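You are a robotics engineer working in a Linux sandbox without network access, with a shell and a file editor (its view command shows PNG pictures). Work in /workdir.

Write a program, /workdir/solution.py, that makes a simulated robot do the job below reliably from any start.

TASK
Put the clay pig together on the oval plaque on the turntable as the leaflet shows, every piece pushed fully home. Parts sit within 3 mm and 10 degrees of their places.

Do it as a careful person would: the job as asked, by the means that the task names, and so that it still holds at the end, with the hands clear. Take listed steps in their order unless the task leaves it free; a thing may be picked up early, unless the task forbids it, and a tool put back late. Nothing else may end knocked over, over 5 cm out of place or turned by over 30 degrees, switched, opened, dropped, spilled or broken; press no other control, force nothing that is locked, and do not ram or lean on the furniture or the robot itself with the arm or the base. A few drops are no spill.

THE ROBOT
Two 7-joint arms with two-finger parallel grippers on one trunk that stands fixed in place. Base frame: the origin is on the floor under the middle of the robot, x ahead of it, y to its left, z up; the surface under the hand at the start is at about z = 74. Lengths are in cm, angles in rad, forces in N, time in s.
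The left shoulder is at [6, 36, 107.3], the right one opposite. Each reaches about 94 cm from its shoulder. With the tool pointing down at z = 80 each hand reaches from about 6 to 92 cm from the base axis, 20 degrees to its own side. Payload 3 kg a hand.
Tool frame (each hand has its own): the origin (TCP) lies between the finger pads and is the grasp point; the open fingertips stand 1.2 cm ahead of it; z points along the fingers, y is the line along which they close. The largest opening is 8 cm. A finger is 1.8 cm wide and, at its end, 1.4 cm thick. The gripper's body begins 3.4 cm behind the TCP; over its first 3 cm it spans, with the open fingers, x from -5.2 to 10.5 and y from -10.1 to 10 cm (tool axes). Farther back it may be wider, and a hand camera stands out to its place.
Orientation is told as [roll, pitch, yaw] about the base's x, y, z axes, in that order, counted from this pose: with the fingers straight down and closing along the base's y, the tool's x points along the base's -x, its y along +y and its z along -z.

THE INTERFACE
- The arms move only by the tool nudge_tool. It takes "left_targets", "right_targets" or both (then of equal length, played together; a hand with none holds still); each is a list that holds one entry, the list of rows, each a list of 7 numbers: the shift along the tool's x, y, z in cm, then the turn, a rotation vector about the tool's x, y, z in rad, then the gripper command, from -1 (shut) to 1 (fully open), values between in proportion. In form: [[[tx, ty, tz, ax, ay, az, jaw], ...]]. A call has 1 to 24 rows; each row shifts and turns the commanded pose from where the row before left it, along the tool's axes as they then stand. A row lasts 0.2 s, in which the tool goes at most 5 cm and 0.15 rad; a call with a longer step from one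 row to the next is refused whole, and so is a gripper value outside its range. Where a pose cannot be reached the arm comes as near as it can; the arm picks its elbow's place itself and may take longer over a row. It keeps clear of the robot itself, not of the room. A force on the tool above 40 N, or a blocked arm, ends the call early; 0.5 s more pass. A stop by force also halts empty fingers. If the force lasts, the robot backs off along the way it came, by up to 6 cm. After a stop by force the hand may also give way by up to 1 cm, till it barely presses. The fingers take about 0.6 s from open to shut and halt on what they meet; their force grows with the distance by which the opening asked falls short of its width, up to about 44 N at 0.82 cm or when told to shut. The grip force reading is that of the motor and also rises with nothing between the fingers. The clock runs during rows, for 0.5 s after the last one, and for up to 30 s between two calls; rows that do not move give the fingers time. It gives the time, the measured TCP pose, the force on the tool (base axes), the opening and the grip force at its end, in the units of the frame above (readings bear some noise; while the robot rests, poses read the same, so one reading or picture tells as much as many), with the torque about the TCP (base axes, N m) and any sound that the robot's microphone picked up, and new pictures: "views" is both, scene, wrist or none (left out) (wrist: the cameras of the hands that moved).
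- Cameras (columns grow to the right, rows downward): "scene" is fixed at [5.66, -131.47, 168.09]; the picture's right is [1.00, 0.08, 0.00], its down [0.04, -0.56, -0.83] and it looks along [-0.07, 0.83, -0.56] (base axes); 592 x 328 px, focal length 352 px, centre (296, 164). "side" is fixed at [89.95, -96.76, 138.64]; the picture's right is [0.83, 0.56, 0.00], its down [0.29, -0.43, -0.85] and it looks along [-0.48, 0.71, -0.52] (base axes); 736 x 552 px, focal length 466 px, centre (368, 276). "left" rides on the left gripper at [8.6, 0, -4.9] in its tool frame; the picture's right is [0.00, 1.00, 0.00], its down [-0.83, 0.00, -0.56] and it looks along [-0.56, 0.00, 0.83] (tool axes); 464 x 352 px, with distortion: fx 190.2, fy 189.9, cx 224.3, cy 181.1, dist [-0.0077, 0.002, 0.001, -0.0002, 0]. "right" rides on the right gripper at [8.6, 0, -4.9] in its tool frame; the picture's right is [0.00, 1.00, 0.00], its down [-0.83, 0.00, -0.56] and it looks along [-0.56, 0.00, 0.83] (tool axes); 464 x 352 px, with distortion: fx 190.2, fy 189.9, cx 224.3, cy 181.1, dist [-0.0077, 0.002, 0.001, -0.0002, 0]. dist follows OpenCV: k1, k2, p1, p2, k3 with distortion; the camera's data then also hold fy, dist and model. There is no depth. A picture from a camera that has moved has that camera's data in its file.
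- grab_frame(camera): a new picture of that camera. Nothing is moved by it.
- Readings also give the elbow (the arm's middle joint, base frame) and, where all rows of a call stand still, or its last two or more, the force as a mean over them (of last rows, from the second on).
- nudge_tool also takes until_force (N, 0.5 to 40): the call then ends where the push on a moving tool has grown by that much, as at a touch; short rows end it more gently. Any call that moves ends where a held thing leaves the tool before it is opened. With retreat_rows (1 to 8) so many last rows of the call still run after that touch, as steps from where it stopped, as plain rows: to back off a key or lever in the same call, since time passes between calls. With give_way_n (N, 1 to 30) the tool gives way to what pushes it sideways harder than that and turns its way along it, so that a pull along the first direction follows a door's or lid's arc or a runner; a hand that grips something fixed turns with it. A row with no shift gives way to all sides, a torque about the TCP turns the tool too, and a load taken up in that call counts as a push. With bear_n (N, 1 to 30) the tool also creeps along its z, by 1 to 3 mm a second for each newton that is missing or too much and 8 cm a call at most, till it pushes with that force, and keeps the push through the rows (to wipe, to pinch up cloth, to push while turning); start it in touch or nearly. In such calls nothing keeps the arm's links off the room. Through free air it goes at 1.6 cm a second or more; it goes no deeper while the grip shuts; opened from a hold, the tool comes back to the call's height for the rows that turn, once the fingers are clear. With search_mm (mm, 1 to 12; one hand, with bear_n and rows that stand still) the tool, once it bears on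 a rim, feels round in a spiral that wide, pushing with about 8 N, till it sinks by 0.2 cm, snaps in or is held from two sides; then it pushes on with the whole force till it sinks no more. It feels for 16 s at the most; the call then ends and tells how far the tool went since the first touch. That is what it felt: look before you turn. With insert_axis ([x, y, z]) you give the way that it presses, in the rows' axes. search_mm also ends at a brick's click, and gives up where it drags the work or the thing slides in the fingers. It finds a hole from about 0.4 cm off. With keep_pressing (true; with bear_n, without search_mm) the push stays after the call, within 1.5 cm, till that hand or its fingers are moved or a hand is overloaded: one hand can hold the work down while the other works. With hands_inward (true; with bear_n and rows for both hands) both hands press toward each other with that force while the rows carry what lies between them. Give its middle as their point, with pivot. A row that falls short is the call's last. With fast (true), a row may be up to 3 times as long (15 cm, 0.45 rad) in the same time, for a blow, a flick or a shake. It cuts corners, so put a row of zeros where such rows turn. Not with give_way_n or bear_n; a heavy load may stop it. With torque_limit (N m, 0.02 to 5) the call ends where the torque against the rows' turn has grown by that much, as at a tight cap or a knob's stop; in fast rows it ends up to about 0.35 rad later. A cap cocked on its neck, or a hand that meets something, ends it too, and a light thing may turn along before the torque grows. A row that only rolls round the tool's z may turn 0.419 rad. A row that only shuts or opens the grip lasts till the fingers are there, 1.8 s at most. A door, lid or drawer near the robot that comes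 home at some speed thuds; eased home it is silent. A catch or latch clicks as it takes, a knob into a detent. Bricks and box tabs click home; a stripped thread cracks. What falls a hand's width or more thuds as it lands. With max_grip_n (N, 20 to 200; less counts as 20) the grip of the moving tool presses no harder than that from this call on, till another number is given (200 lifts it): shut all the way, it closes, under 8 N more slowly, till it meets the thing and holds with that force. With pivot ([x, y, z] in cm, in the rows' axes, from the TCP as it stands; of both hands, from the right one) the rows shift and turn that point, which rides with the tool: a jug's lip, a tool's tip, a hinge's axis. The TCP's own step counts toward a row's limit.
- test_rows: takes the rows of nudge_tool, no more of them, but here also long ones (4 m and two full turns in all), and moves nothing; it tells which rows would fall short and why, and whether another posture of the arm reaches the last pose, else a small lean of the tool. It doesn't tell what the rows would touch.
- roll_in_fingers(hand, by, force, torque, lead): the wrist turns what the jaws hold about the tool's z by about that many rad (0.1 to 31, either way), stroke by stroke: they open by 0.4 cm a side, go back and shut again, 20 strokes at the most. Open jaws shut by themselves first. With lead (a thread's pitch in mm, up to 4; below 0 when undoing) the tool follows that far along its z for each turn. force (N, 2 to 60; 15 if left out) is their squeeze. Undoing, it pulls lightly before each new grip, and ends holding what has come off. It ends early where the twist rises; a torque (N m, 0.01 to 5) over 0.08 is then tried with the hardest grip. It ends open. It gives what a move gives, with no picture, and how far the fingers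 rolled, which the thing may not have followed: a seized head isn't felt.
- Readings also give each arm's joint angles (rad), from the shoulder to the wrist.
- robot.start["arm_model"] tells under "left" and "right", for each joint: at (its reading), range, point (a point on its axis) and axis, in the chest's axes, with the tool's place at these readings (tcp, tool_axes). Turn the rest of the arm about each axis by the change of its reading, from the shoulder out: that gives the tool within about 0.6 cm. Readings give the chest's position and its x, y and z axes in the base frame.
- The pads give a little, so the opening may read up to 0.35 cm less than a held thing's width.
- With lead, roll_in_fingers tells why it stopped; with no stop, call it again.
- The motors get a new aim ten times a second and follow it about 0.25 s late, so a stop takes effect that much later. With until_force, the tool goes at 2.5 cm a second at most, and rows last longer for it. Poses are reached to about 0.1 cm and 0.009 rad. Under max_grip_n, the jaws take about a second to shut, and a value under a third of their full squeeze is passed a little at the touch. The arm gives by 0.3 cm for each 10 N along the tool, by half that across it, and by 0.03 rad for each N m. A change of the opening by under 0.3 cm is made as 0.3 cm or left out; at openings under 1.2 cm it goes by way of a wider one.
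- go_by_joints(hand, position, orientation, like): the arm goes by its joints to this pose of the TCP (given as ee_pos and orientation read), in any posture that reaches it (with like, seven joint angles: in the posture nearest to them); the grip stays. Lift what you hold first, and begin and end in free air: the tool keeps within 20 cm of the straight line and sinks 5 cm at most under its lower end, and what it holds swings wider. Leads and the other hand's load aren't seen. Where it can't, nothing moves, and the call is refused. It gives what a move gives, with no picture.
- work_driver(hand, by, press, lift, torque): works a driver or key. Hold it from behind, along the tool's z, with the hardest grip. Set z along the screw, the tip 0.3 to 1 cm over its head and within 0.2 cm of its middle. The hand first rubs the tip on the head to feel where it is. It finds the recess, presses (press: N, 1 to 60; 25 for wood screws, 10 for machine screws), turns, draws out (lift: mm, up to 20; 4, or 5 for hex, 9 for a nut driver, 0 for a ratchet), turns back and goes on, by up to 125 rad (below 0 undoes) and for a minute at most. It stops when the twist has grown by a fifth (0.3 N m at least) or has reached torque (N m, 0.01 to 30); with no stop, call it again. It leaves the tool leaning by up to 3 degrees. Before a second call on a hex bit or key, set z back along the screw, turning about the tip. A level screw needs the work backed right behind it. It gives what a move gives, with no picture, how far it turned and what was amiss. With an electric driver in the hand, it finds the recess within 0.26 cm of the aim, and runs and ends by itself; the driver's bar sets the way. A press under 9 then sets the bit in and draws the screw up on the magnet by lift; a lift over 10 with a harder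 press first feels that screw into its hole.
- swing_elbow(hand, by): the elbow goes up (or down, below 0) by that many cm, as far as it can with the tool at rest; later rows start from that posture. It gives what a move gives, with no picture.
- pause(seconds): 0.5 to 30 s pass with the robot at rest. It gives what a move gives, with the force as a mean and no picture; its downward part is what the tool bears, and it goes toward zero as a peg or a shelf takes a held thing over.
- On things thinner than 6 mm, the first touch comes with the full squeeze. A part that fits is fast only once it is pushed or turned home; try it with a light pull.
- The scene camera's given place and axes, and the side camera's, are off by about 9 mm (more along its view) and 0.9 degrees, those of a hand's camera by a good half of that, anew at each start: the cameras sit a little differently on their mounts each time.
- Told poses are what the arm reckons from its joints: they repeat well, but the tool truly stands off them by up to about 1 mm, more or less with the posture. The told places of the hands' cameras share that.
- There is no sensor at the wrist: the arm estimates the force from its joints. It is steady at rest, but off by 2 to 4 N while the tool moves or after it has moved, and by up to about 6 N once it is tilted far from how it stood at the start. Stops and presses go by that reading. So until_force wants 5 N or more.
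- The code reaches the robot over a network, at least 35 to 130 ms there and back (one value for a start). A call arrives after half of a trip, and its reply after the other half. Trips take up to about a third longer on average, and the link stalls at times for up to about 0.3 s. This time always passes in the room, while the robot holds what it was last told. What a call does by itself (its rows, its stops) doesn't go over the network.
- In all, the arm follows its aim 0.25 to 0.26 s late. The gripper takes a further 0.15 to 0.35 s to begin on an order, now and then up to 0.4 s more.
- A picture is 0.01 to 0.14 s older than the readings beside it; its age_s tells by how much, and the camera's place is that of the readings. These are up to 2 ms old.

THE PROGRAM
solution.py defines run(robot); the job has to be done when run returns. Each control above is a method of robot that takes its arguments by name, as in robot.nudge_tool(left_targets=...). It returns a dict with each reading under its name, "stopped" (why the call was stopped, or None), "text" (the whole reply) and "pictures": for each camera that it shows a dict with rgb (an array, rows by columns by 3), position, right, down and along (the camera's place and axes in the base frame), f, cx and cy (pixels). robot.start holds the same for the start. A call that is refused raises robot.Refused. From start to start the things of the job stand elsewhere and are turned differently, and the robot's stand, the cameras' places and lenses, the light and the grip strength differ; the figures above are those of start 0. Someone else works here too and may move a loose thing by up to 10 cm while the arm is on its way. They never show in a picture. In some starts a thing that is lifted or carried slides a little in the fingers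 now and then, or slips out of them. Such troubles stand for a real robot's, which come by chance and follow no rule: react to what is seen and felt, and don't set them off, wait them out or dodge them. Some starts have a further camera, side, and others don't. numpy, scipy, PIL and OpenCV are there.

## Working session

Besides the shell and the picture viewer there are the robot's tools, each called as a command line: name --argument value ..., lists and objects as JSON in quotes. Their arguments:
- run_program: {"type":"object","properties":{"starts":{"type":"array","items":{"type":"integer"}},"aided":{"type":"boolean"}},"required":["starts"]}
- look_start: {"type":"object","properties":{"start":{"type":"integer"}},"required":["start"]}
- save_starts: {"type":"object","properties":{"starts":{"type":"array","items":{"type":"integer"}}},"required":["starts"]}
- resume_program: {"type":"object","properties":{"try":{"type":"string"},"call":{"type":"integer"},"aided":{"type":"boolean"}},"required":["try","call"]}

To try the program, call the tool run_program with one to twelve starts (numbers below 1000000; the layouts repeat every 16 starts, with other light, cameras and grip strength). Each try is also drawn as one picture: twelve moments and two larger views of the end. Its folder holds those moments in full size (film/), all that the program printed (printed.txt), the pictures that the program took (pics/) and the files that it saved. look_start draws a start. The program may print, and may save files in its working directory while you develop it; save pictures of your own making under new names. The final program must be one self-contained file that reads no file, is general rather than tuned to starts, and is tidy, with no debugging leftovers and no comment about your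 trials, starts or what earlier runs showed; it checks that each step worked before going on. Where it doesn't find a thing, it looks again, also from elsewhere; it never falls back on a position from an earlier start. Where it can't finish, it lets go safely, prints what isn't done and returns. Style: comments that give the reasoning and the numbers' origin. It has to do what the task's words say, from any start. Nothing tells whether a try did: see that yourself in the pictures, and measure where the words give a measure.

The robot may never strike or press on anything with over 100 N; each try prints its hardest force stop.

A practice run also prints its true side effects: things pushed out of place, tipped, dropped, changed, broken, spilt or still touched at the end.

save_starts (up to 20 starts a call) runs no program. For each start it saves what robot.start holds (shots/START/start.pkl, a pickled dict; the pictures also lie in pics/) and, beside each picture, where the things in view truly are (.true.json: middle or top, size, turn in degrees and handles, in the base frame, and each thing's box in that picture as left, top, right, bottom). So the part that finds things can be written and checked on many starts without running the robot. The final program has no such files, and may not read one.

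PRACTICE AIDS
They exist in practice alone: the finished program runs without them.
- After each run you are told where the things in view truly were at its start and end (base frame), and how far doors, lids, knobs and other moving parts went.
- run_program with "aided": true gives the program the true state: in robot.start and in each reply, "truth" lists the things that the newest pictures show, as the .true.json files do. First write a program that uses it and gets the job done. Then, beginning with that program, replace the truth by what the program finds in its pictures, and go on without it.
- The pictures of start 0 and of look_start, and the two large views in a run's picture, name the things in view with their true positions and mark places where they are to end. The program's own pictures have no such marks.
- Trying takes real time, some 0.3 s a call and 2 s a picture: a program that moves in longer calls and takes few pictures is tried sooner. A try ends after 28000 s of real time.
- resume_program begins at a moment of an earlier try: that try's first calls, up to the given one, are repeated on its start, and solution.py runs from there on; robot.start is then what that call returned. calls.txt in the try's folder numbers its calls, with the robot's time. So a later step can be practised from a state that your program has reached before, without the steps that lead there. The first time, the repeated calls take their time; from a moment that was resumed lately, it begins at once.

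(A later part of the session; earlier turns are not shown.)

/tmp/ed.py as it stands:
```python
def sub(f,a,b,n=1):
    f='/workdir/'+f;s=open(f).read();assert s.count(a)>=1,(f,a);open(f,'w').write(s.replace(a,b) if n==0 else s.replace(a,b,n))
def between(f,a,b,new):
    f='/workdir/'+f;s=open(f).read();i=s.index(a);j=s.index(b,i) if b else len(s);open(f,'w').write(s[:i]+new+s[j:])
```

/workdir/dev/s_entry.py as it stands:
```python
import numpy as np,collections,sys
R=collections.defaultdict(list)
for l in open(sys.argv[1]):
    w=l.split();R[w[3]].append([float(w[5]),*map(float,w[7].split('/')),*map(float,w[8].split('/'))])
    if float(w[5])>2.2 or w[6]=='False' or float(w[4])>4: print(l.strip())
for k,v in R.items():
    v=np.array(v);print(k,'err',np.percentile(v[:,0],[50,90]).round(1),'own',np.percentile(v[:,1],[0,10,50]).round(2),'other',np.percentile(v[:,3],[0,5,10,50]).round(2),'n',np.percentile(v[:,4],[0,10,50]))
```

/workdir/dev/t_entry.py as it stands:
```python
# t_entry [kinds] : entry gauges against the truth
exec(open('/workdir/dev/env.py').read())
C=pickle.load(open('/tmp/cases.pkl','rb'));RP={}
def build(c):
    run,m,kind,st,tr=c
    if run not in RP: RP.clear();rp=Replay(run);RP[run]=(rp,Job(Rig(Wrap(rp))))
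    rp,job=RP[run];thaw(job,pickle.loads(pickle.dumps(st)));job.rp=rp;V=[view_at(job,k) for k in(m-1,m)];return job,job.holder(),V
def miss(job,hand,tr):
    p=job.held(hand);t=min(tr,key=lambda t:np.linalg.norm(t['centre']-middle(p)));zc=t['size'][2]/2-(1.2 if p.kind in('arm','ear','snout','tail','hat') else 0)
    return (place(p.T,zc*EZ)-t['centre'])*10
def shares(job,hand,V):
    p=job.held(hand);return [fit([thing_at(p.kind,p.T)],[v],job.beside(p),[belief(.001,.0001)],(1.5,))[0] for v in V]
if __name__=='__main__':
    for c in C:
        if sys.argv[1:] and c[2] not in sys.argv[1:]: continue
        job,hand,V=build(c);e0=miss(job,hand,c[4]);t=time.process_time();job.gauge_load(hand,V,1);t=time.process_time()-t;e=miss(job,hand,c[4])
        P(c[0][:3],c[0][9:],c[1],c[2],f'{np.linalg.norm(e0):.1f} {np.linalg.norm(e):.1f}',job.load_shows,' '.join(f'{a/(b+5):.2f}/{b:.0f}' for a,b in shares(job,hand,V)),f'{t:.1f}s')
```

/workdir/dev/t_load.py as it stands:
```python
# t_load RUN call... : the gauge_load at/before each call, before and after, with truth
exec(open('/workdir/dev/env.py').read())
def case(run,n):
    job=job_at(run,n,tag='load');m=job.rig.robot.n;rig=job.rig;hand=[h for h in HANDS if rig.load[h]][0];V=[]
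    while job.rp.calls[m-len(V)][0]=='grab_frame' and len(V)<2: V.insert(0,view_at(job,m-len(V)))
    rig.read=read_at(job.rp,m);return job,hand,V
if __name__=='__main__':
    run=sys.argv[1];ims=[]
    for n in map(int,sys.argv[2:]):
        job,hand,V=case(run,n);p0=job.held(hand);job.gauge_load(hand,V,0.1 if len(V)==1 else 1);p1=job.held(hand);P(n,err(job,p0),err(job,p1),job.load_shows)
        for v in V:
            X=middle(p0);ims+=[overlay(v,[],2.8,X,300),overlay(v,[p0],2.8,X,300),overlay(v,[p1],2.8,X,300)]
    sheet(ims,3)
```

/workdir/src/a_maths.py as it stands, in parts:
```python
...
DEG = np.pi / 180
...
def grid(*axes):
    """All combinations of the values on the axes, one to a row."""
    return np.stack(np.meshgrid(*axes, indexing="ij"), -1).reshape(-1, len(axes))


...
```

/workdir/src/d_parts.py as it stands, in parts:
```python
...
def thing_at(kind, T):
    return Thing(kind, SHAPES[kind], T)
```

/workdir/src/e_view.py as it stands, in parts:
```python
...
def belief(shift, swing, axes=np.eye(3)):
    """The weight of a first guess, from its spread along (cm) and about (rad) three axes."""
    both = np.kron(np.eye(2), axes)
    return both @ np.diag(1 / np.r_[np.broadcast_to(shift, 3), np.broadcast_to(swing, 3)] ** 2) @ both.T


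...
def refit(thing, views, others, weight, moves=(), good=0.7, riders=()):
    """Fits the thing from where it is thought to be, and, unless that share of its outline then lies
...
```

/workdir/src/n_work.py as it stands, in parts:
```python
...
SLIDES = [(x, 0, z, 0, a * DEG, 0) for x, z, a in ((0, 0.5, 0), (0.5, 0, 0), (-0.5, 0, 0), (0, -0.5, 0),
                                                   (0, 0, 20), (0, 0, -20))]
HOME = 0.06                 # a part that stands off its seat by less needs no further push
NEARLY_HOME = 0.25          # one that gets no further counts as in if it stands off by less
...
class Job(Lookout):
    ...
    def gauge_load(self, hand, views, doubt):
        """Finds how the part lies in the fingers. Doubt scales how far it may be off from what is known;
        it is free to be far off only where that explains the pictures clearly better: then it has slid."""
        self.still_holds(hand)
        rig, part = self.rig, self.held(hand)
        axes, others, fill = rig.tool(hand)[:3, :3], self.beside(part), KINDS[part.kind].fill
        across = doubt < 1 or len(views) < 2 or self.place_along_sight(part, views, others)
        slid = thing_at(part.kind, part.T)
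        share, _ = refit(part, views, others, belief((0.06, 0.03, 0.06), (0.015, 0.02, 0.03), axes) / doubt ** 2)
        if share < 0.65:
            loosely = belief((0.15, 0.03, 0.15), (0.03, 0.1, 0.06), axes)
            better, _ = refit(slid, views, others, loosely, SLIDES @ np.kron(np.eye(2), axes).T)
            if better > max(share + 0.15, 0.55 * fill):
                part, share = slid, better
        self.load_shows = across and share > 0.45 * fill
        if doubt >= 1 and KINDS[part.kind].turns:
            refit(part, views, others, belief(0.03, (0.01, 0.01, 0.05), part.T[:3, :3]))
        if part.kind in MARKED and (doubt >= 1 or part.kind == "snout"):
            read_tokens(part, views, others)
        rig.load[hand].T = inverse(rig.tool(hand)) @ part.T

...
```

```bash
cd /workdir && export OPENBLAS_NUM_THREADS=1 && cat > /tmp/p1.py <<'EOF'
exec(open('/workdir/dev/ed.py').read())
sub('src/n_work.py','''HOME = 0.06 ''','''FAR_SLIDES = grid([0, 0.6, -0.6], [0], [0, 0.6, -0.6], [0], np.arange(-60, 61, 20) * DEG, [0])
HOME = 0.06 ''')
sub('src/n_work.py','''        slid = thing_at(part.kind, part.T)
        share, _ = refit(part, views, others, belief((0.06, 0.03, 0.06), (0.015, 0.02, 0.03), axes) / doubt ** 2)
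        if share < 0.65:
            loosely = belief((0.15, 0.03, 0.15), (0.03, 0.1, 0.06), axes)
            better, _ = refit(slid, views, others, loosely, SLIDES @ np.kron(np.eye(2), axes).T)
            if better > max(share + 0.15, 0.55 * fill):
                part, share = slid, better
        self.load_shows = across and share > 0.45 * fill
''','''        known, loosely = part.T, belief((0.15, 0.03, 0.15), (0.03, 0.1, 0.06), axes)
        share, _ = refit(part, views, others, belief((0.06, 0.03, 0.06), (0.015, 0.02, 0.03), axes) / doubt ** 2)
        for moves, needed in ((SLIDES, 0.65), (FAR_SLIDES, 0.45 * fill * (doubt >= 1))):
            slid = thing_at(part.kind, known)
            better = share < needed and refit(slid, views, others, loosely, moves @ np.kron(np.eye(2), axes).T)[0]
            if better > max(share + 0.15, 0.55 * fill):
                part, share = slid, better
        self.load_share = share / fill
        self.load_shows = across and share > 0.45 * fill
''')
EOF
python3 /tmp/p1.py; grep -n "def grid" -A6 src/a_maths.py; python3 dev/t_load.py 028_start91 241 246; ./lg 028_start91 232 262 | cut -c1-170
```

```text
28:def grid(*axes):
29-    """All combinations of the values on the axes, one to a row."""
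30-    return np.stack(np.meshgrid(*axes, indexing="ij"), -1).reshape(-1, len(axes))
31-
32-
33-def turn(vector):
34-    return Rotation.from_rotvec(np.asarray(vector, float)).as_matrix()
241 [err arm [ 0.4 -0.2  8.2] 35d] [err arm [ 0.4 -0.2  8.2] 35d] False
246 [err arm [0.9 2.8 6.9] 34d] [err arm [-1.3 -1.1 -0.7] 6d] False

arm@234: se:c0.5 x60* way_1.7s_None*******
```

```bash
cd /workdir && export OPENBLAS_NUM_THREADS=1 && ls /tmp/cases.pkl /tmp/entry1.txt; sed -i "s/f'{t:.1f}s')/f'{t:.1f}s',f'{job.load_share:.2f}')/" dev/t_entry.py && time python3 dev/t_entry.py > /tmp/entry2.txt; python3 dev/s_entry.py /tmp/entry1.txt; echo; python3 dev/s_entry.py /tmp/entry2.txt; awk '{print $NF}' /tmp/entry2.txt | sort -n | head -20 | tr '\n' ' '; wc -l /tmp/entry2.txt
```

```text
/tmp/cases.pkl
/tmp/entry1.txt
024 48 150 trotter 2.1 2.4 True 0.80/54 0.36/17 0.1s
024 48 287 arm 3.8 2.8 False 0.45/37 0.31/31 0.3s
024 59 417 tail 1.7 1.5 False 0.06/61 0.63/39 0.3s
024 60 671 hat 4.1 3.5 True 0.72/71 0.49/33 0.2s
024 63 300 arm 0.9 0.8 False 0.31/6 0.54/13 0.3s
024 63 554 ear 2.7 2.0 False 0.11/40 0.14/13 0.3s
025 65 228 trotter 4.2 0.8 True 0.84/59 0.73/23 0.4s
025 65 358 collar 3.4 2.6 True 0.81/116 0.57/44 0.1s
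025 75 573 ear 0.7 0.7 False 0.00/0 0.38/15 0.4s
025 78 529 ear 3.9 3.8 False 0.17/19 0.17/14 0.4s
027 69 98 apple 3.4 2.8 True 0.82/64 0.40/34 0.1s
027 70 192 trotter 2.6 2.8 True 0.73/55 0.72/29 0.1s
027 71 138 trotter 3.3 1.0 False 0.85/62 0.44/16 0.6s
027 72 330 collar 3.8 3.0 True 0.84/117 0.46/36 0.1s
027 72 368 tail 9.0 0.2 True 0.50/71 0.69/31 0.5s
027 74 65 body 4.1 2.0 True 0.75/171 0.71/91 0.2s
027 76 181 trotter 4.1 0.6 True 0.80/59 0.63/31 0.3s
027 76 318 collar 3.5 2.5 True 0.76/122 0.59/44 0.1s
027 77 613 ear 5.3 1.3 True 0.83/58 0.34/18 0.4s
027 81 612 ear 1.1 1.0 False 0.15/14 0.56/17 0.3s
body err [0.8 1.4] own [0.47 0.55 0.64] other [0.45 0.54 0.55 0.68] n [61.  67.5 74. ]
apple err [0.8 1.6] own [0.54 0.65 0.78] other [0.4  0.55 0.6  0.7 ] n [25.  25.5 28.5]
trotter err [0.8 1.5] own [0.39 0.72 0.81] other [0.32 0.37 0.41 0.66] n [16. 16. 24.]
arm err [0.7 1.2] own [0.23 0.35 0.76] other [0.19 0.29 0.32 0.55] n [ 5.  11.  23.5]
collar err [0.8 2. ] own [0.55 0.64 0.76] other [0.46 0.57 0.6  0.68] n [33.  39.5 43. ]
tail err [1. 2.] own [0.06 0.48 0.7 ] other [0.15 0.32 0.35 0.5 ] n [ 1.  19.6 33. ]
head err [1.  1.6] own [0.63 0.64 0.76] other [0.6  0.62 0.64 0.72] n [58.  64.8 77. ]
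snout err [0.7 1. ] own [0.46 0.65 0.73] other [0.39 0.47 0.51 0.66] n [16.  26.8 41. ]
ear err [0.8 1.7] own [0.   0.17 0.67] other [0.14 0.22 0.32 0.56] n [ 3.  13.8 26. ]
hat err [0.7 1.4] own [0.6  0.7  0.79] other [0.4  0.46 0.49 0.68] n [27. 29. 32.]

024 48 150 trotter 2.1 2.4 True 0.80/54 0.36/17 0.1s 0.67
024 48 287 arm 3.8 2.8 False 0.45/37 0.31/31 2.5s 0.39
024 59 417 tail 1.7 1.5 False 0.06/61 0.63/39 2.3s 0.34
024 60 671 hat 4.1 3.5 True 0.72/71 0.49/33 0.1s 0.64
024 63 300 arm 0.9 0.8 False 0.31/6 0.54/13 2.5s 0.43
024 63 554 ear 2.7 2.0 False 0.11/40 0.14/13 2.5s 0.10
025 65 228 trotter 4.2 0.8 True 0.84/59 0.73/23 0.3s 0.74
025 65 358 collar 3.4 2.6 True 0.81/116 0.57/44 0.1s 0.74
025 75 573 ear 0.7 0.7 False 0.00/0 0.38/15 2.5s 0.31
025 78 529 ear 3.9 3.8 False 0.17/19 0.17/14 2.5s 0.17
027 69 98 apple 3.4 2.8 True 0.82/64 0.40/34 0.1s 0.66
027 70 192 trotter 2.6 2.8 True 0.73/55 0.72/29 0.1s 0.68
027 71 138 trotter 3.3 1.0 False 0.85/62 0.44/16 0.5s 0.71
027 72 330 collar 3.8 3.0 True 0.84/117 0.46/36 0.1s 0.74
027 72 368 tail 9.0 0.2 True 0.50/71 0.69/31 0.4s 0.72
027 74 65 body 4.1 2.0 True 0.75/171 0.71/91 0.2s 0.67
027 76 181 trotter 4.1 0.6 True 0.80/59 0.63/31 0.3s 0.69
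027 76 318 collar 3.5 2.5 True 0.76/122 0.59/44 0.1s 0.72
027 77 613 ear 5.3 1.3 True 0.83/58 0.34/18 0.3s 0.66
027 81 612 ear 1.1 1.0 False 0.15/14 0.56/17 2.5s 0.37
body err [0.8 1.4] own [0.47 0.55 0.64] other [0.45 0.54 0.55 0.68] n [61.  67.5 74. ]
apple err [0.8 1.6] own [0.54 0.65 0.78] other [0.4  0.55 0.6  0.7 ] n [25.  25.5 28.5]
trotter err [0.8 1.5] own [0.39 0.72 0.81] other [0.32 0.37 0.41 0.66] n [16. 16. 24.]
arm err [0.7 1.2] own [0.23 0.35 0.76] other [0.19 0.29 0.32 0.55] n [ 5.  11.  23.5]
collar err [0.8 2. ] own [0.55 0.64 0.76] other [0.46 0.57 0.6  0.68] n [33.  39.5 43. ]
tail err [1. 2.] own [0.06 0.48 0.7 ] other [0.15 0.32 0.35 0.5 ] n [ 1.  19.6 33. ]
head err [1.  1.6] own [0.63 0.64 0.76] other [0.6  0.62 0.64 0.72] n [58.  64.8 77. ]
snout err [0.7 1. ] own [0.46 0.65 0.73] other [0.39 0.47 0.51 0.66] n [16.  26.8 41. ]
ear err [0.8 1.7] own [0.   0.17 0.67] other [0.14 0.22 0.32 0.56] n [ 3.  13.8 26. ]
hat err [0.7 1.4] own [0.6  0.7  0.79] other [0.4  0.46 0.49 0.68] n [27. 29. 32.]
0.10 0.17 0.31 0.34 0.37 0.39 0.43 0.46 0.46 0.46 0.47 0.48 0.49 0.50 0.51 0.52 0.53 0.53 0.53 0.54 333 /tmp/entry2.txt
real	1m35.936s
user	1m34.705s
sys	0m0.215s
```

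```bash
cd /workdir && cat src/k_find.py | sed -n 100,328p
```

```text
def verdict(thing, patches):
    """The votes for the thing as a mean over the patches, and as a share of all that it could get."""
    weights = np.array([patch.weight for patch in patches])
    votes, areas = np.array([patch.judge(thing) for patch in patches]).T
    whole = np.minimum(np.array([patch.share for patch in patches]) + 0.25, 1)
    return weights @ votes / (weights @ whole), weights @ votes / max(weights @ areas, 1e-6)


@functools.cache
def attitudes(kind):
    """Ways in which the kind may lie, as poses with its middle over the origin and its lowest point
    at z = 0; which of them are usual; and points inside it and in a shell round it."""
    size, solids = KINDS[kind], [solid for solid in SHAPES[kind] if solid.colour != "dark"]
    tilts = sorted({0, 30, 60, 90, 120, 150, 180} | set(size.tilts))
    rolls = (0, 45, 90, 135) if size.width != size.depth else (0,)
    yaw, tilt, roll = np.array([(yaw, tilt, roll) for tilt in tilts for roll in rolls for yaw in range(0, 360, 15)
                                if 0 < tilt < 180 or (roll == 0 and yaw < (180 if len(rolls) > 1 else 1))]).T
    rot = about(2, yaw * DEG) @ about(size.long_axis, tilt * DEG) @ about(2, roll * DEG)
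    at = -rot @ solids[0].middle
    at[:, 2] = -(rot[:, 2] @ np.concatenate([solid.points for solid in solids]).T).min(1)
    points = np.random.default_rng(0).uniform(-1, 1, (2500, 3)) * (solids[0].radius + 0.6) + solids[0].middle
    depth = solids[0].outside(points)
    probes = np.r_[points[depth < -0.1][:40], points[(depth > 0.15) & (depth < 0.6)][:40]]
    return pose(rot, at), np.isin(tilt, size.tilts) & (roll == 0), probes


def rests(kind):
    """One pose for each of the usual ways."""
    (poses, usual, _), axis = attitudes(kind), KINDS[kind].long_axis
    return poses[usual & (poses[:, axis, axis] > 0.999)]


def guesses(room, kind, filled, low, seed, most=3):
    """The best few ways, with axes well apart, to lay the kind into the filled voxels at the seed."""
    poses, usual, probes = attitudes(kind)
    floors = np.unique([room.floor(seed, inset) for inset in (-1.2, 0, 1.2)])
    shifts = grid(*[np.arange(-2, 3) * VOXEL] * 2, floors) + [*seed[:2], 0]
    strides = np.array(filled.strides) // filled.itemsize
    offsets, bases = ((np.rint(p / VOXEL) @ strides).astype(np.int32) for p in (place(poses, probes), shifts - low))
    match = np.stack([filled.take(offsets + base, mode="clip") @ np.repeat([0.025, -0.01], 40) for base in bases], 1)
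    score, out = match.max(1) + 0.1 * usual, []
    while len(out) < most and score.max() > max([0.3] + [best - 0.2 for best, _, _ in out]):
        i = score.argmax()
        out.append((score[i], thing_at(kind, shifted(poses[i], shifts[match[i].argmax()])), usual[i]))
        score[(angle_between(poses[:, :3, 2], poses[i, :3, 2]) < 50 * DEG) & (usual <= usual[i])] = 0
    return out


def lies_as_usual(thing):
    size, up = KINDS[thing.kind], thing.T[2, :3]
    return (min(abs(np.arccos(np.clip(up[2], -1, 1)) / DEG - np.array(size.tilts))) < 3
            and (size.width == size.depth or abs(up[size.long_axis]) < 0.05))


def resting_belief(usual):
    return belief((0.5, 0.5, 0.004), (0.003, 0.003, 0.3)) if usual else belief((0.5, 0.5, 0.1), 0.2)


def turn_to_marks(thing, views, any_way):
    """Turns a rounded part about its axis, or any way, till its dark marks lie on dark spots."""
    marks = np.array([solid.middle for solid in thing.solids if solid.colour == "dark"])
    centre = thing.solids[0].middle
    turns = about(2, np.arange(0, 360, 6) * DEG)
    if any_way:
        turns = np.r_[turns, Rotation.random(12000, random_state=0).as_matrix()]
    poses = thing.T @ pose(turns, centre - turns @ centre)
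    points, score = place(poses, marks), np.zeros(len(poses))
    for view in views:
        size = int(view.scale(middle(thing)) * 1.3) | 1
        spots = cv2.morphologyEx(tones(view.rgb)[0], cv2.MORPH_BLACKHAT, np.ones((size, size), np.uint8))
        spots = cv2.GaussianBlur(np.minimum(spots, 0.8), (0, 0), size / 7)
        facing = np.sum(unit(points - middle(thing)) * unit(view.T[:3, 3] - points), -1)
        score += ((view.sample(view.project(points), spots) - 0.15) * np.clip(2 * facing - 0.5, 0, 1)).sum(1)
    thing.T = poses[score.argmax()]


def nostrils(snout, view, others):
    """Fits two dark ovals, blurred as the picture blurs them, to the snout's face. Returns the turn about
    its axis that they ask for, how unsure that is, and how dark the fainter one is; None without sight."""
    face = shifted(snout.T, SNOUT_TOP * snout.T[:3, 2])
    eye, rim = place(inverse(face), view.T[:3, 3]), lathe([(0, 0.85)], sides=8)
    facing, pixels = unit(eye)[2], view.project(rim, face)
    if (facing < 0.25 or not view.holds(pixels).all() or view.scale(face[:3, 3]) < 7
            or not unhidden(view.T, place(face, rim), view.screens + others).all()):
        return None
    points = grid(*[np.arange(-0.9, 0.91, 0.06)] * 2, [0])
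    points = points[np.linalg.norm(points, axis=1) < 0.88]
    light = tones(view.sample(view.project(points, face)))[0]
    slope = np.diff(view.project([EX, 0 * EX, EY], face), axis=0)
    blur, ramps = 0.7 ** 2 * np.linalg.inv(slope @ slope.T * [[1, -1], [-1, 1]]), np.c_[points[:, :2], np.ones(len(points))]

    def misfit(guess):
        rot = about(2, guess[0])[:2, :2]
        shape = np.linalg.inv(rot @ np.diag([0.11, 0.16]) ** 2 @ rot.T + blur)
        ovals = [np.exp(-0.5 * np.sum(d @ shape * d, 1)) for d in
                 (points[:, :2] - guess[1:] - side * NOSTRIL_AT * rot[:, 0] for side in (1, -1))]
        terms = np.c_[np.transpose(ovals), ramps]
        amounts = np.linalg.solve(terms.T @ terms, terms.T @ light)
        return light - terms @ amounts, -amounts[:2].max()

    starts = grid(np.arange(-90, 90, 20) * DEG, [-0.2, 0, 0.2], [-0.2, 0, 0.2])
    first = min(starts, key=lambda guess: (lambda rest, dark: rest.std() + (dark < 0))(*misfit(guess)))
    best = optimize.least_squares(lambda guess: misfit(guess)[0], first, max_nfev=15).x
    rest, dark = misfit(best)
    # A quarter of a pixel between the two nostrils, and what a degree of error in the axis does to a slanted view.
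    doubt = np.hypot(0.25 / (2 * NOSTRIL_AT * view.scale(face[:3, 3])), DEG) / facing
    return wrap(2 * best[0]) / 2, doubt, dark * (rest.std() < 0.3 * dark)


def read_nostrils(snout, views, others):
    """Turns the snout to its nostrils. Tells whether they show; None if its face is in no picture."""
    readings = [reading for reading in (nostrils(snout, view, others) for view in views) if reading]
    votes = [np.exp(2j * roll) / doubt ** 2 for roll, doubt, dark in readings if dark > 0.3]    # they are 0.5 to 1.4 dark
    snout.T = snout.T @ pose(about(2, np.angle(sum(votes)) / 2))
    return bool(votes) if readings else None


def read_cleft(trotter, views, others):
    """Turns the trotter to its cleft, a dark line under 1 mm wide up the middle of one end. Tells whether
    either end shows."""
    points, normals = tokens(trotter)
    x, z = grid(np.arange(-10, 11) * 0.05, np.linspace(0.75, 1.45, 8)).T
    y, votes = TROTTER_STRETCH * np.sqrt((1.225 - 0.4 * (z - 0.95) ** 2) ** 2 - x ** 2), []
    for view in views:
        plain = ((np.sum(unit(view.T[:3, 3] - points) * normals, 1) > 0.5) & (view.scale(points) > 7.5)
                 & view.holds(view.project(points), 8) & unhidden(view.T, points, view.screens + others))
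        for end in np.array([-1, 1])[plain]:
            across = tones(view.sample(view.project(np.c_[x, end * y, z], trotter.T)))[0].reshape(21, -1).mean(1)
            dip = np.max(np.minimum(across[:-8], across[8:]) - across[4:-4])
            votes.append(-end * np.clip(dip - 0.17, -0.12, 0.25))      # it is 0.3 to 0.8 deep, shading under 0.1
    trotter.T = trotter.T @ pose(about(2, np.pi * (sum(votes) < 0)))
    return bool(votes)


def tokens(thing):
    """Where a trotter's cleft may be and a snout's nostrils are, and which way those spots face."""
    points, normals = ([(0, -1.65, 1.1), (0, 1.65, 1.1)], [-EY, EY]) if thing.kind == "trotter" else ([1.5 * EZ], [EZ])
    return place(thing.T, points), np.array(normals) @ thing.T[:3, :3].T


def read_tokens(thing, views, others):
    """The outline does not tell how a trotter or a snout is turned, nor always which end of a snout is
    which. Turns them to their marks, and tells whether the pictures show these."""
    if thing.kind == "trotter":
        return read_cleft(thing, views, others)
    shown = read_nostrils(thing, views, others)
    if not shown:
        reverse = thing_at("snout", thing.T @ pose(about(0, np.pi), SNOUT_TOP * EZ))
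        shown_there = read_nostrils(reverse, views, others)
        edges = [refit(thing_at("snout", T), views, others, belief(0.05, 0.03))[0] for T in (thing.T, reverse.T)]
        if shown_there or (shown is False and edges[1] > edges[0]):
            thing.T, shown = reverse.T, shown_there
    return bool(shown)


def silhouette(thing, view):
    return cv2.convexHull(view.project(thing.solids[0].points, thing.T).astype(np.float32))


def explained(spots, thing, views):
    """Which of the spots lie before, in or behind the thing in most of the pictures."""
    count = np.zeros(len(spots))
    for view in views:
        mask, ring = np.zeros(view.size[::-1], np.uint8), silhouette(thing, view).round().astype(np.int32)
        cv2.polylines(cv2.fillConvexPoly(mask, ring, 1), [ring], True, 1, int(0.7 * view.scale(middle(thing))) + 1)
        count += view.sample(view.project(spots), mask)
    return count > 0.55 * len(views)


@dataclass
class Candidate:
    thing: Thing
    score: float
    views: list

    def overlap(self, second):
        """The share of its pixels that the second one claims as well."""
        rings = [(silhouette(self.thing, view), silhouette(second.thing, view)) for view in self.views]
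        return np.mean([cv2.intersectConvexConvex(a, b)[0] / max(cv2.contourArea(a), 1) for a, b in rings])


def try_shapes(room, rough, patches):
    """Fits the rough guesses at one spot, and returns the best candidate of each kind."""
    views, best, others = [patch.view for patch in patches], {}, [room.turntable, room.block, room.plaque] + room.built
    for _, thing, usual in sorted(rough, key=lambda guess: -guess[0] * guess[1].solids[0].radius):
        if np.pi * thing.solids[0].radius ** 2 < 0.5 * max([0] + [found.score for found in best.values()]):
            continue
        fit([thing], views, others, [resting_belief(usual)], (4, 2))
        if thing.kind in ("body", "head", "snout") or (thing.kind in ("trotter", "apple") and not usual):
            turn_to_marks(thing, views, not usual and thing.kind != "snout")
            fit([thing], views, others, [resting_belief(usual)], (2.5, 1.5))
        score, quality = verdict(thing, patches)
        score *= 1 if usual else 0.95
        if quality > 0.3 * KINDS[thing.kind].fill and (thing.kind not in best or score > best[thing.kind].score):
            best[thing.kind] = Candidate(thing, score, views)
    return list(best.values())


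def recognise(room, views, wanted, low, high, known=()):
    """Finds parts of the wanted kinds (a list, with repeats) in the box between the corners."""
    share, found = carve(room, views, low, high, known), []
    for channel, colour in enumerate(("clay", "red")):
        kinds = [kind for kind in dict.fromkeys(wanted) if SHAPES[kind][0].colour == colour]
        filled = step((share[..., channel] - 0.62) / 0.15)
        smooth = ndimage.gaussian_filter(filled, 0.45 / VOXEL)
        spots = low + VOXEL * np.argwhere(smooth > 0.25)
        heights = (smooth + 0.3 * ndimage.distance_transform_edt(smooth > 0.5, VOXEL))[smooth > 0.25]
        heights *= spots[:, 2] < room.floor(spots, -1) + 3.1        # no part has its middle higher
        while kinds and np.any(heights > 0.25):
            seed = spots[heights.argmax()]
            heights[np.linalg.norm(spots - seed, axis=1) < 1.0] = 0
            rough = [guess for kind in kinds for guess in guesses(room, kind, filled, low, seed)]
            large = any(KINDS[thing.kind].width > 4 for _, thing, _ in rough)
            patches = patches_at(room, views, seed, 4.6 if large else 3.6, known) if rough else []
            tried = try_shapes(room, rough, patches) if patches else []
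            if tried:
                best = max(tried, key=lambda candidate: candidate.score)
                heights[explained(spots, best.thing, best.views)] = 0
                found += tried
    if not found:
        return []
    rows = [[candidate.thing.kind == kind for candidate in found] for kind in KINDS]
    rows += [[candidate is a or candidate is b for candidate in found] for a, b in itertools.combinations(found, 2)
             if SHAPES[a.thing.kind][0].colour == SHAPES[b.thing.kind][0].colour
             and np.linalg.norm(middle(a.thing) - middle(b.thing)) < 10 and max(a.overlap(b), b.overlap(a)) > 0.4]
    limits = [wanted.count(kind) for kind in KINDS] + [1] * (len(rows) - len(KINDS))
    chosen = optimize.milp([-candidate.score for candidate in found], integrality=1, bounds=optimize.Bounds(0, 1),
                           constraints=optimize.LinearConstraint(np.array(rows, float), ub=limits)).x
    return [candidate.thing for candidate, taken in zip(found, chosen) if taken > 0.5]
```

```bash
cd /workdir && sed -n 1,110p src/f_room.py; grep -n "def freeze" -A22 dev/z_trace.py; grep -n "KINDS = " -A16 src/d_parts.py; grep -n "MARKED\|COLLAR_TOP\|SNOUT_TOP" src/d_parts.py
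```

```text
# ----------------------------------------------------------------------------------------------
# What the arms have to keep clear of
# ----------------------------------------------------------------------------------------------
TABLE_Z, BOARD_Z, BLOCK_Z, PLATE_Z = 74.0, 74.9, 76.7, 80.9
BOARD_HALF = np.array([16.5, 44.0])         # the ware board, with the turntable in its middle
PLATE_RADIUS, PLATE_THICKNESS, FOOT_RADIUS = 14.0, 1.2, 9.0
BLOCK_HALF = 8.5
BLOCK_HOLES = [(x, y) for x in (-6, 6) for y in (-6, 0, 6)] + [(0, 0)]
WALL_Y = 61.0                               # from the turntable's middle
LEAFLET_SIZE, LEAFLET_SLOPE = (42.0, 29.7), 60 * DEG    # an A3 sheet
TABLE_FRONT, TABLE_BACK, TABLE_END = -20.5, 36.0, -55.0     # the part of it that is in reach

# The origins lie in the middles of the plate's and the block's tops and of the leaflet's lower edge.
# Solids of the colour "vague" only hide things: the turntable's foot and the leaflet's stand.
SHAPES["turntable"] = [Solid(lathe([(-PLATE_THICKNESS, PLATE_RADIUS), (0, PLATE_RADIUS)], sides=72), "white"),
                       Solid(lathe([(BOARD_Z - PLATE_Z, FOOT_RADIUS), (-PLATE_THICKNESS, FOOT_RADIUS)]), "vague")]
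SHAPES["block"] = ([Solid(box((-BLOCK_HALF, -BLOCK_HALF, BOARD_Z - BLOCK_Z), (BLOCK_HALF, BLOCK_HALF, 0)), "wood")]
                   + [mark(pose(at=(x, y, 0)), HOLE_RADIUS) for x, y in BLOCK_HOLES])
SHAPES["leaflet"] = [Solid(box((0, y, low), (0.1, y + LEAFLET_SIZE[0] / 3, high)), "paper")
                     for y in LEAFLET_SIZE[0] * (np.arange(3) / 3 - 0.5)
                     for low, high in ((0, 10), (10, LEAFLET_SIZE[1]))]
SHAPES["leaflet"].append(Solid([(x, y * LEAFLET_SIZE[0], z) for y in (-0.5, 0.5)
                                for x, z in ((0.2, 0), (0.2, LEAFLET_SIZE[1]), (19, 11))], "vague"))

# Boxes (low and high corner) in the tool's frame; those of the palm have 3 mm to spare. A finger's
# y counts from its pad, and it thickens from 1.4 cm at the tip to 2.6 cm at the root.
FINGER = np.array([[(-0.9, 0, 0.2), (0.9, 1.6, 1.2)], [(-0.95, 0, -1.4), (0.95, 2.1, 0.2)],
                   [(-1.1, 0, -3.4), (1.1, 2.7, -1.4)]], np.float32)
PALM = np.array([[(-2.4, -10.6, -5.5), (2.4, 10.6, -3.15)], [(-3.0, -10.6, -8), (3.0, 10.6, -5.5)],
                 [(-3.5, -10.6, -12.6), (3.5, 10.6, -8)], [(-5.5, -2.2, -9.8), (-2, 2.2, -4.2)],
                 [(6.9, -2.2, -8.9), (11.5, 2.2, -4.7)], [(3, -1.2, -10.6), (7.5, 1.2, -6.8)]], np.float32)
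# Balls (x, y, z, radius) round the right arm, in the four frames of Arm.links. The left is its mirror image.
ARM_BALLS = [np.array(balls, float) for balls in (
    [(0, 5.5, 0, 6.3), (0, -5.5, 0, 6.3), (-6, 0, 5, 6.5), (-8.25, 0, 11, 6.2), (-8.25, 0, 17, 6)],
    [(0, 5, -17, 5), (0, 8, -11, 4), (0, 9, -6, 4), (0, 8.2, 0, 5.5), (0, 2, 0, 5.6)],
    [(-8.8, 0, -3.5, 5.2), (-8.8, 0, 2, 5.2), (-4, 0, 0, 5.8)],
    [(0, 0, -14, 4.6), (0, -6, -13, 3.0), (0, 6, -13, 3.0)])]
BALL_RADII = np.concatenate(ARM_BALLS)[:, 3] + 1.0
SHOULDER_RADIUS = 13.0                      # of the columns that carry the arms, at their widest
MAST_X, MAST_RADIUS = -17.0, 5.0            # the post between them
SHAPES["finger"] = [Solid(box(low - 0.1, high + 0.1), "vague") for low, high in FINGER]
SHAPES["gripper"] = [Solid(box(low, high), "vague") for low, high in PALM]
SHAPES["palm"] = SHAPES["gripper"][:1]      # all that its own camera can see of it


def gripper_at(tool, gap, body="gripper"):
    return [thing_at(body, tool)] + [thing_at("finger", tool @ pose(about(2, a)) @ pose(at=gap / 2 * EY))
                                     for a in (0, np.pi)]


def box_skin(boxes, spacing):
    points = []
    for low, high in boxes:
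        axes = [np.linspace(a, b, int((b - a) / spacing) + 2) for a, b in zip(low, high)]
        grid = np.stack(np.meshgrid(*axes), -1).reshape(-1, 3)
        points.append(grid[np.any(np.isclose(grid, low) | np.isclose(grid, high), 1)])
    return np.concatenate(points).astype(np.float32)


FINGER_SKIN, PALM_SKIN = box_skin(FINGER, 1.0), box_skin(PALM, 2.2)


def gripper_skin(gap):
    finger = FINGER_SKIN + np.float32([0, gap / 2, 0])
    return np.r_[finger, finger * np.float32([1, -1, 1]), PALM_SKIN]


def outside_box(x, y, z, low, high):
    """How far points lie outside a box, along the axis on which they are farthest out."""
    return np.maximum(np.maximum(np.maximum(low[0] - x, x - high[0]), np.maximum(low[1] - y, y - high[1])),
                      np.maximum(low[2] - z, z - high[2]))


def outside_gripper(points, gap, fingers=True):
    """The same for the whole gripper, of points in the tool's frame."""
    x, y, z = points[..., 0], np.abs(points[..., 1]), points[..., 2]
    boxes = list(PALM) + list(FINGER + np.float32([0, gap / 2, 0])) * fingers
    return np.minimum.reduce([outside_box(x, y, z, *corners) for corners in boxes])


def arm_balls(arm, q):
    return np.concatenate([place(frame, balls[:, :3] * (1, arm.sign[0], 1))
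                           for frame, balls in zip(arm.links(q), ARM_BALLS)], -2)


def skin(thing):
    """Points on the thing, in its own frame."""
    return np.concatenate([solid.skin for solid in thing.solids if solid.colour != "dark"])


def clearance_to(thing, tools, gap, fingers=True, enough=2.0):
    """For each tool pose how far the gripper stays from the thing, up to enough."""
    points, out = skin(thing), np.full(len(tools), enough)
    centre = (points.min(0) + points.max(0)) / 2
    local = (inverse(tools) @ thing.T).astype(np.float32)
    rough = outside_gripper(place(local, centre), gap, fingers) - np.linalg.norm(points - centre, axis=1).max()
    near = np.flatnonzero(rough < enough)
    for some in np.array_split(near, len(near) * len(points) // 100000 + 1) if len(near) else ():
        out[some] = np.minimum(outside_gripper(place(local[some], points), gap, fingers).min(1), enough)
    return out


class Room:
    """The furniture and the kit."""

    def __init__(self, turntable, block, leaflet, plaque):
        self.turntable, self.block, self.leaflet, self.plaque = turntable, block, leaflet, plaque
        self.centre = turntable.T[:2, 3].copy()     # of the board: where the turntable stood at first
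        self.facing = plaque.T[:3, :3]              # and how the plaque then lay
        self.built, self.loose = [], []
25:def freeze(job):
26-    room,rig=job.room,job.rig;th=lambda t:t and (t.kind,t.T)
27-    return dict(f=[th(t) for t in room.furniture()+[room.plaque]],centre=room.centre,built=[th(t) for t in room.built],loose=[th(t) for t in room.loose],insp=[t in job.inspected for t in room.loose],
28-        mounts=job.eyes.mounts,bal=job.eyes.balances,aim=rig.aim,opening=rig.opening,load={h:th(t) for h,t in rig.load.items()},slid=job.slid,facing=room.facing,trail=rig.trail,pic=rig.robot.npic)
29-def thaw(job,S):
30-    th=lambda t:t and thing_at(*t);rig=job.rig
31-    room=job.room=rig.room=Room(*map(th,S['f']));room.centre=S['centre'];room.facing=S.get('facing',about(2,-np.pi/2));room.built=list(map(th,S['built']));room.loose=list(map(th,S['loose']))
32-    job.surveyed=True;job.seated=dict(enumerate(room.built));job.slid=S.get('slid');rig.trail=S.get('trail',rig.trail);job.inspected=[t for t,i in zip(room.loose,S['insp']) if i];job.eyes.mounts=S['mounts'];job.eyes.balances=S['bal'];rig.aim=S['aim'];rig.opening=S['opening'];rig.load={h:th(t) for h,t in S['load'].items()}
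33-def snap(job,tag):
34-    n=job.rig.robot.n
35-    if job.rig.robot.tape: pickle.dump((n,tag,freeze(job)),job.states);job.states.flush()
36-def load_state(run,n):
37-    with open(f'/workdir/runs/{run}/states.pkl','rb') as f:
38-        while True:
39-            m,tag,S=pickle.load(f)
40-            if m==n: return S
41-def install():
42-    def adv(j,i): snap(j,'advance');P(f'== step {i} {"end" if i is None else STEPS[i][0]} call {j.rig.robot.n} t {j.rig.read["t"]:.0f}')
43-    trace(Job,'advance',adv)
44-    for n in('prove','search_plate','inspect','search','push_turntable','lay_down','make_room','find_pig','look_over'): trace(Job,n,lambda j,*a,n=n:P('--',n,[getattr(x,'kind',x) for x in a if isinstance(x,(Thing,np.ndarray,str,int))]))
45-    trace(Job,'confirm',None,lambda r,c,j,p,v:P('   confirm',p.kind,middle(p),p.T[:3,2],err(j,p)))
46-    trace(Job,'find_parts',None,lambda r,c,j,*a,**k:P(f'-- parts {c:.0f}s missing',j.missing(),' '.join(f'{t.kind[:3]}{middle(t)[:2].round(0)}t{np.degrees(np.arccos(t.T[2,2])):.0f}' for t in j.room.loose)))
47-    trace(Job,'gauge_load',lambda j,*a:snap(j,'load'),lambda r,c,j,h,*a:P(f'   load {j.rig.load[h].T[:3,3]} {j.rig.load[h].T[:3,2]}',err(j,j.held(h))))
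91:KINDS = {
92-    "body": Kind(2.9, 5.5, 5.5, 1, ROD_TOP - PLAQUE_TOP, (0,)),
93-    "apple": Kind(1.35, 2.6, 2.6, 0, 1.27, (0,)),
94-    "trotter": Kind(1.0, 2.35, 3.2, 1, 1.27, (0, 90, 148, 180)),
95-    "arm": Kind(1.5, 1.68, 1.68, 0, DOWEL, (90, 0)),
96-    "collar": Kind(0.6, 4.1, 4.1, 0, ROD_TOP - PLAQUE_TOP - BODY_TOP, (0,)),
97-    "tail": Kind(1.5, 1.35, 1.35, 0, DOWEL, (90, 0), 0.8),
98-    "head": Kind(2.15, 5.35, 5.35, 1, ROD_TOP - PLAQUE_TOP - BODY_TOP - COLLAR_TOP, (0,)),
99-    "snout": Kind(0.73, 2.25, 2.25, 2, DOWEL, (90, 0, 180)),
100-    "ear": Kind(0.95, 2.13, 1.2, 2, DOWEL, (90, 0)),
101-    "hat": Kind(0.6, 1.8, 1.8, 0, DOWEL, (106, 0)),
102-}
103-
104-MARKED = ("trotter", "snout")       # only a small mark tells how these are turned
105-
106-# The leaflet's order: each part's kind, the part that takes it, and its place on that one.
107-STEPS = ([("body", "plaque", pose(at=(0, ROD_AT, PLAQUE_TOP)))]
11:BODY_TOP, COLLAR_TOP, HEAD_TOP = 5.51, 1.155, 4.68
18:SNOUT_TOP, NOSTRIL_AT = 1.46, 0.42
53:        "collar": [Solid(rounded([(0, 1.83), (0.58, 2.11), (COLLAR_TOP, 1.86)]), "red"),
54:                   mark(pose(at=(0, 0, COLLAR_TOP)), 0.63), mark(UNDERSIDE, 0.63)],
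64:        "snout": [Solid(rounded([(0, 1.01), (0.73, 1.135), (SNOUT_TOP, 1.02)]), "clay"), dowel]
65:        + [mark(pose(at=(s * NOSTRIL_AT, 0, SNOUT_TOP)), 0.2, 1.45) for s in (1, -1)],
98:    "head": Kind(2.15, 5.35, 5.35, 1, ROD_TOP - PLAQUE_TOP - BODY_TOP - COLLAR_TOP, (0,)),
104:MARKED = ("trotter", "snout")       # only a small mark tells how these are turned
111:            ("head", "plaque", pose(at=(0, ROD_AT, PLAQUE_TOP + BODY_TOP + COLLAR_TOP))),
```

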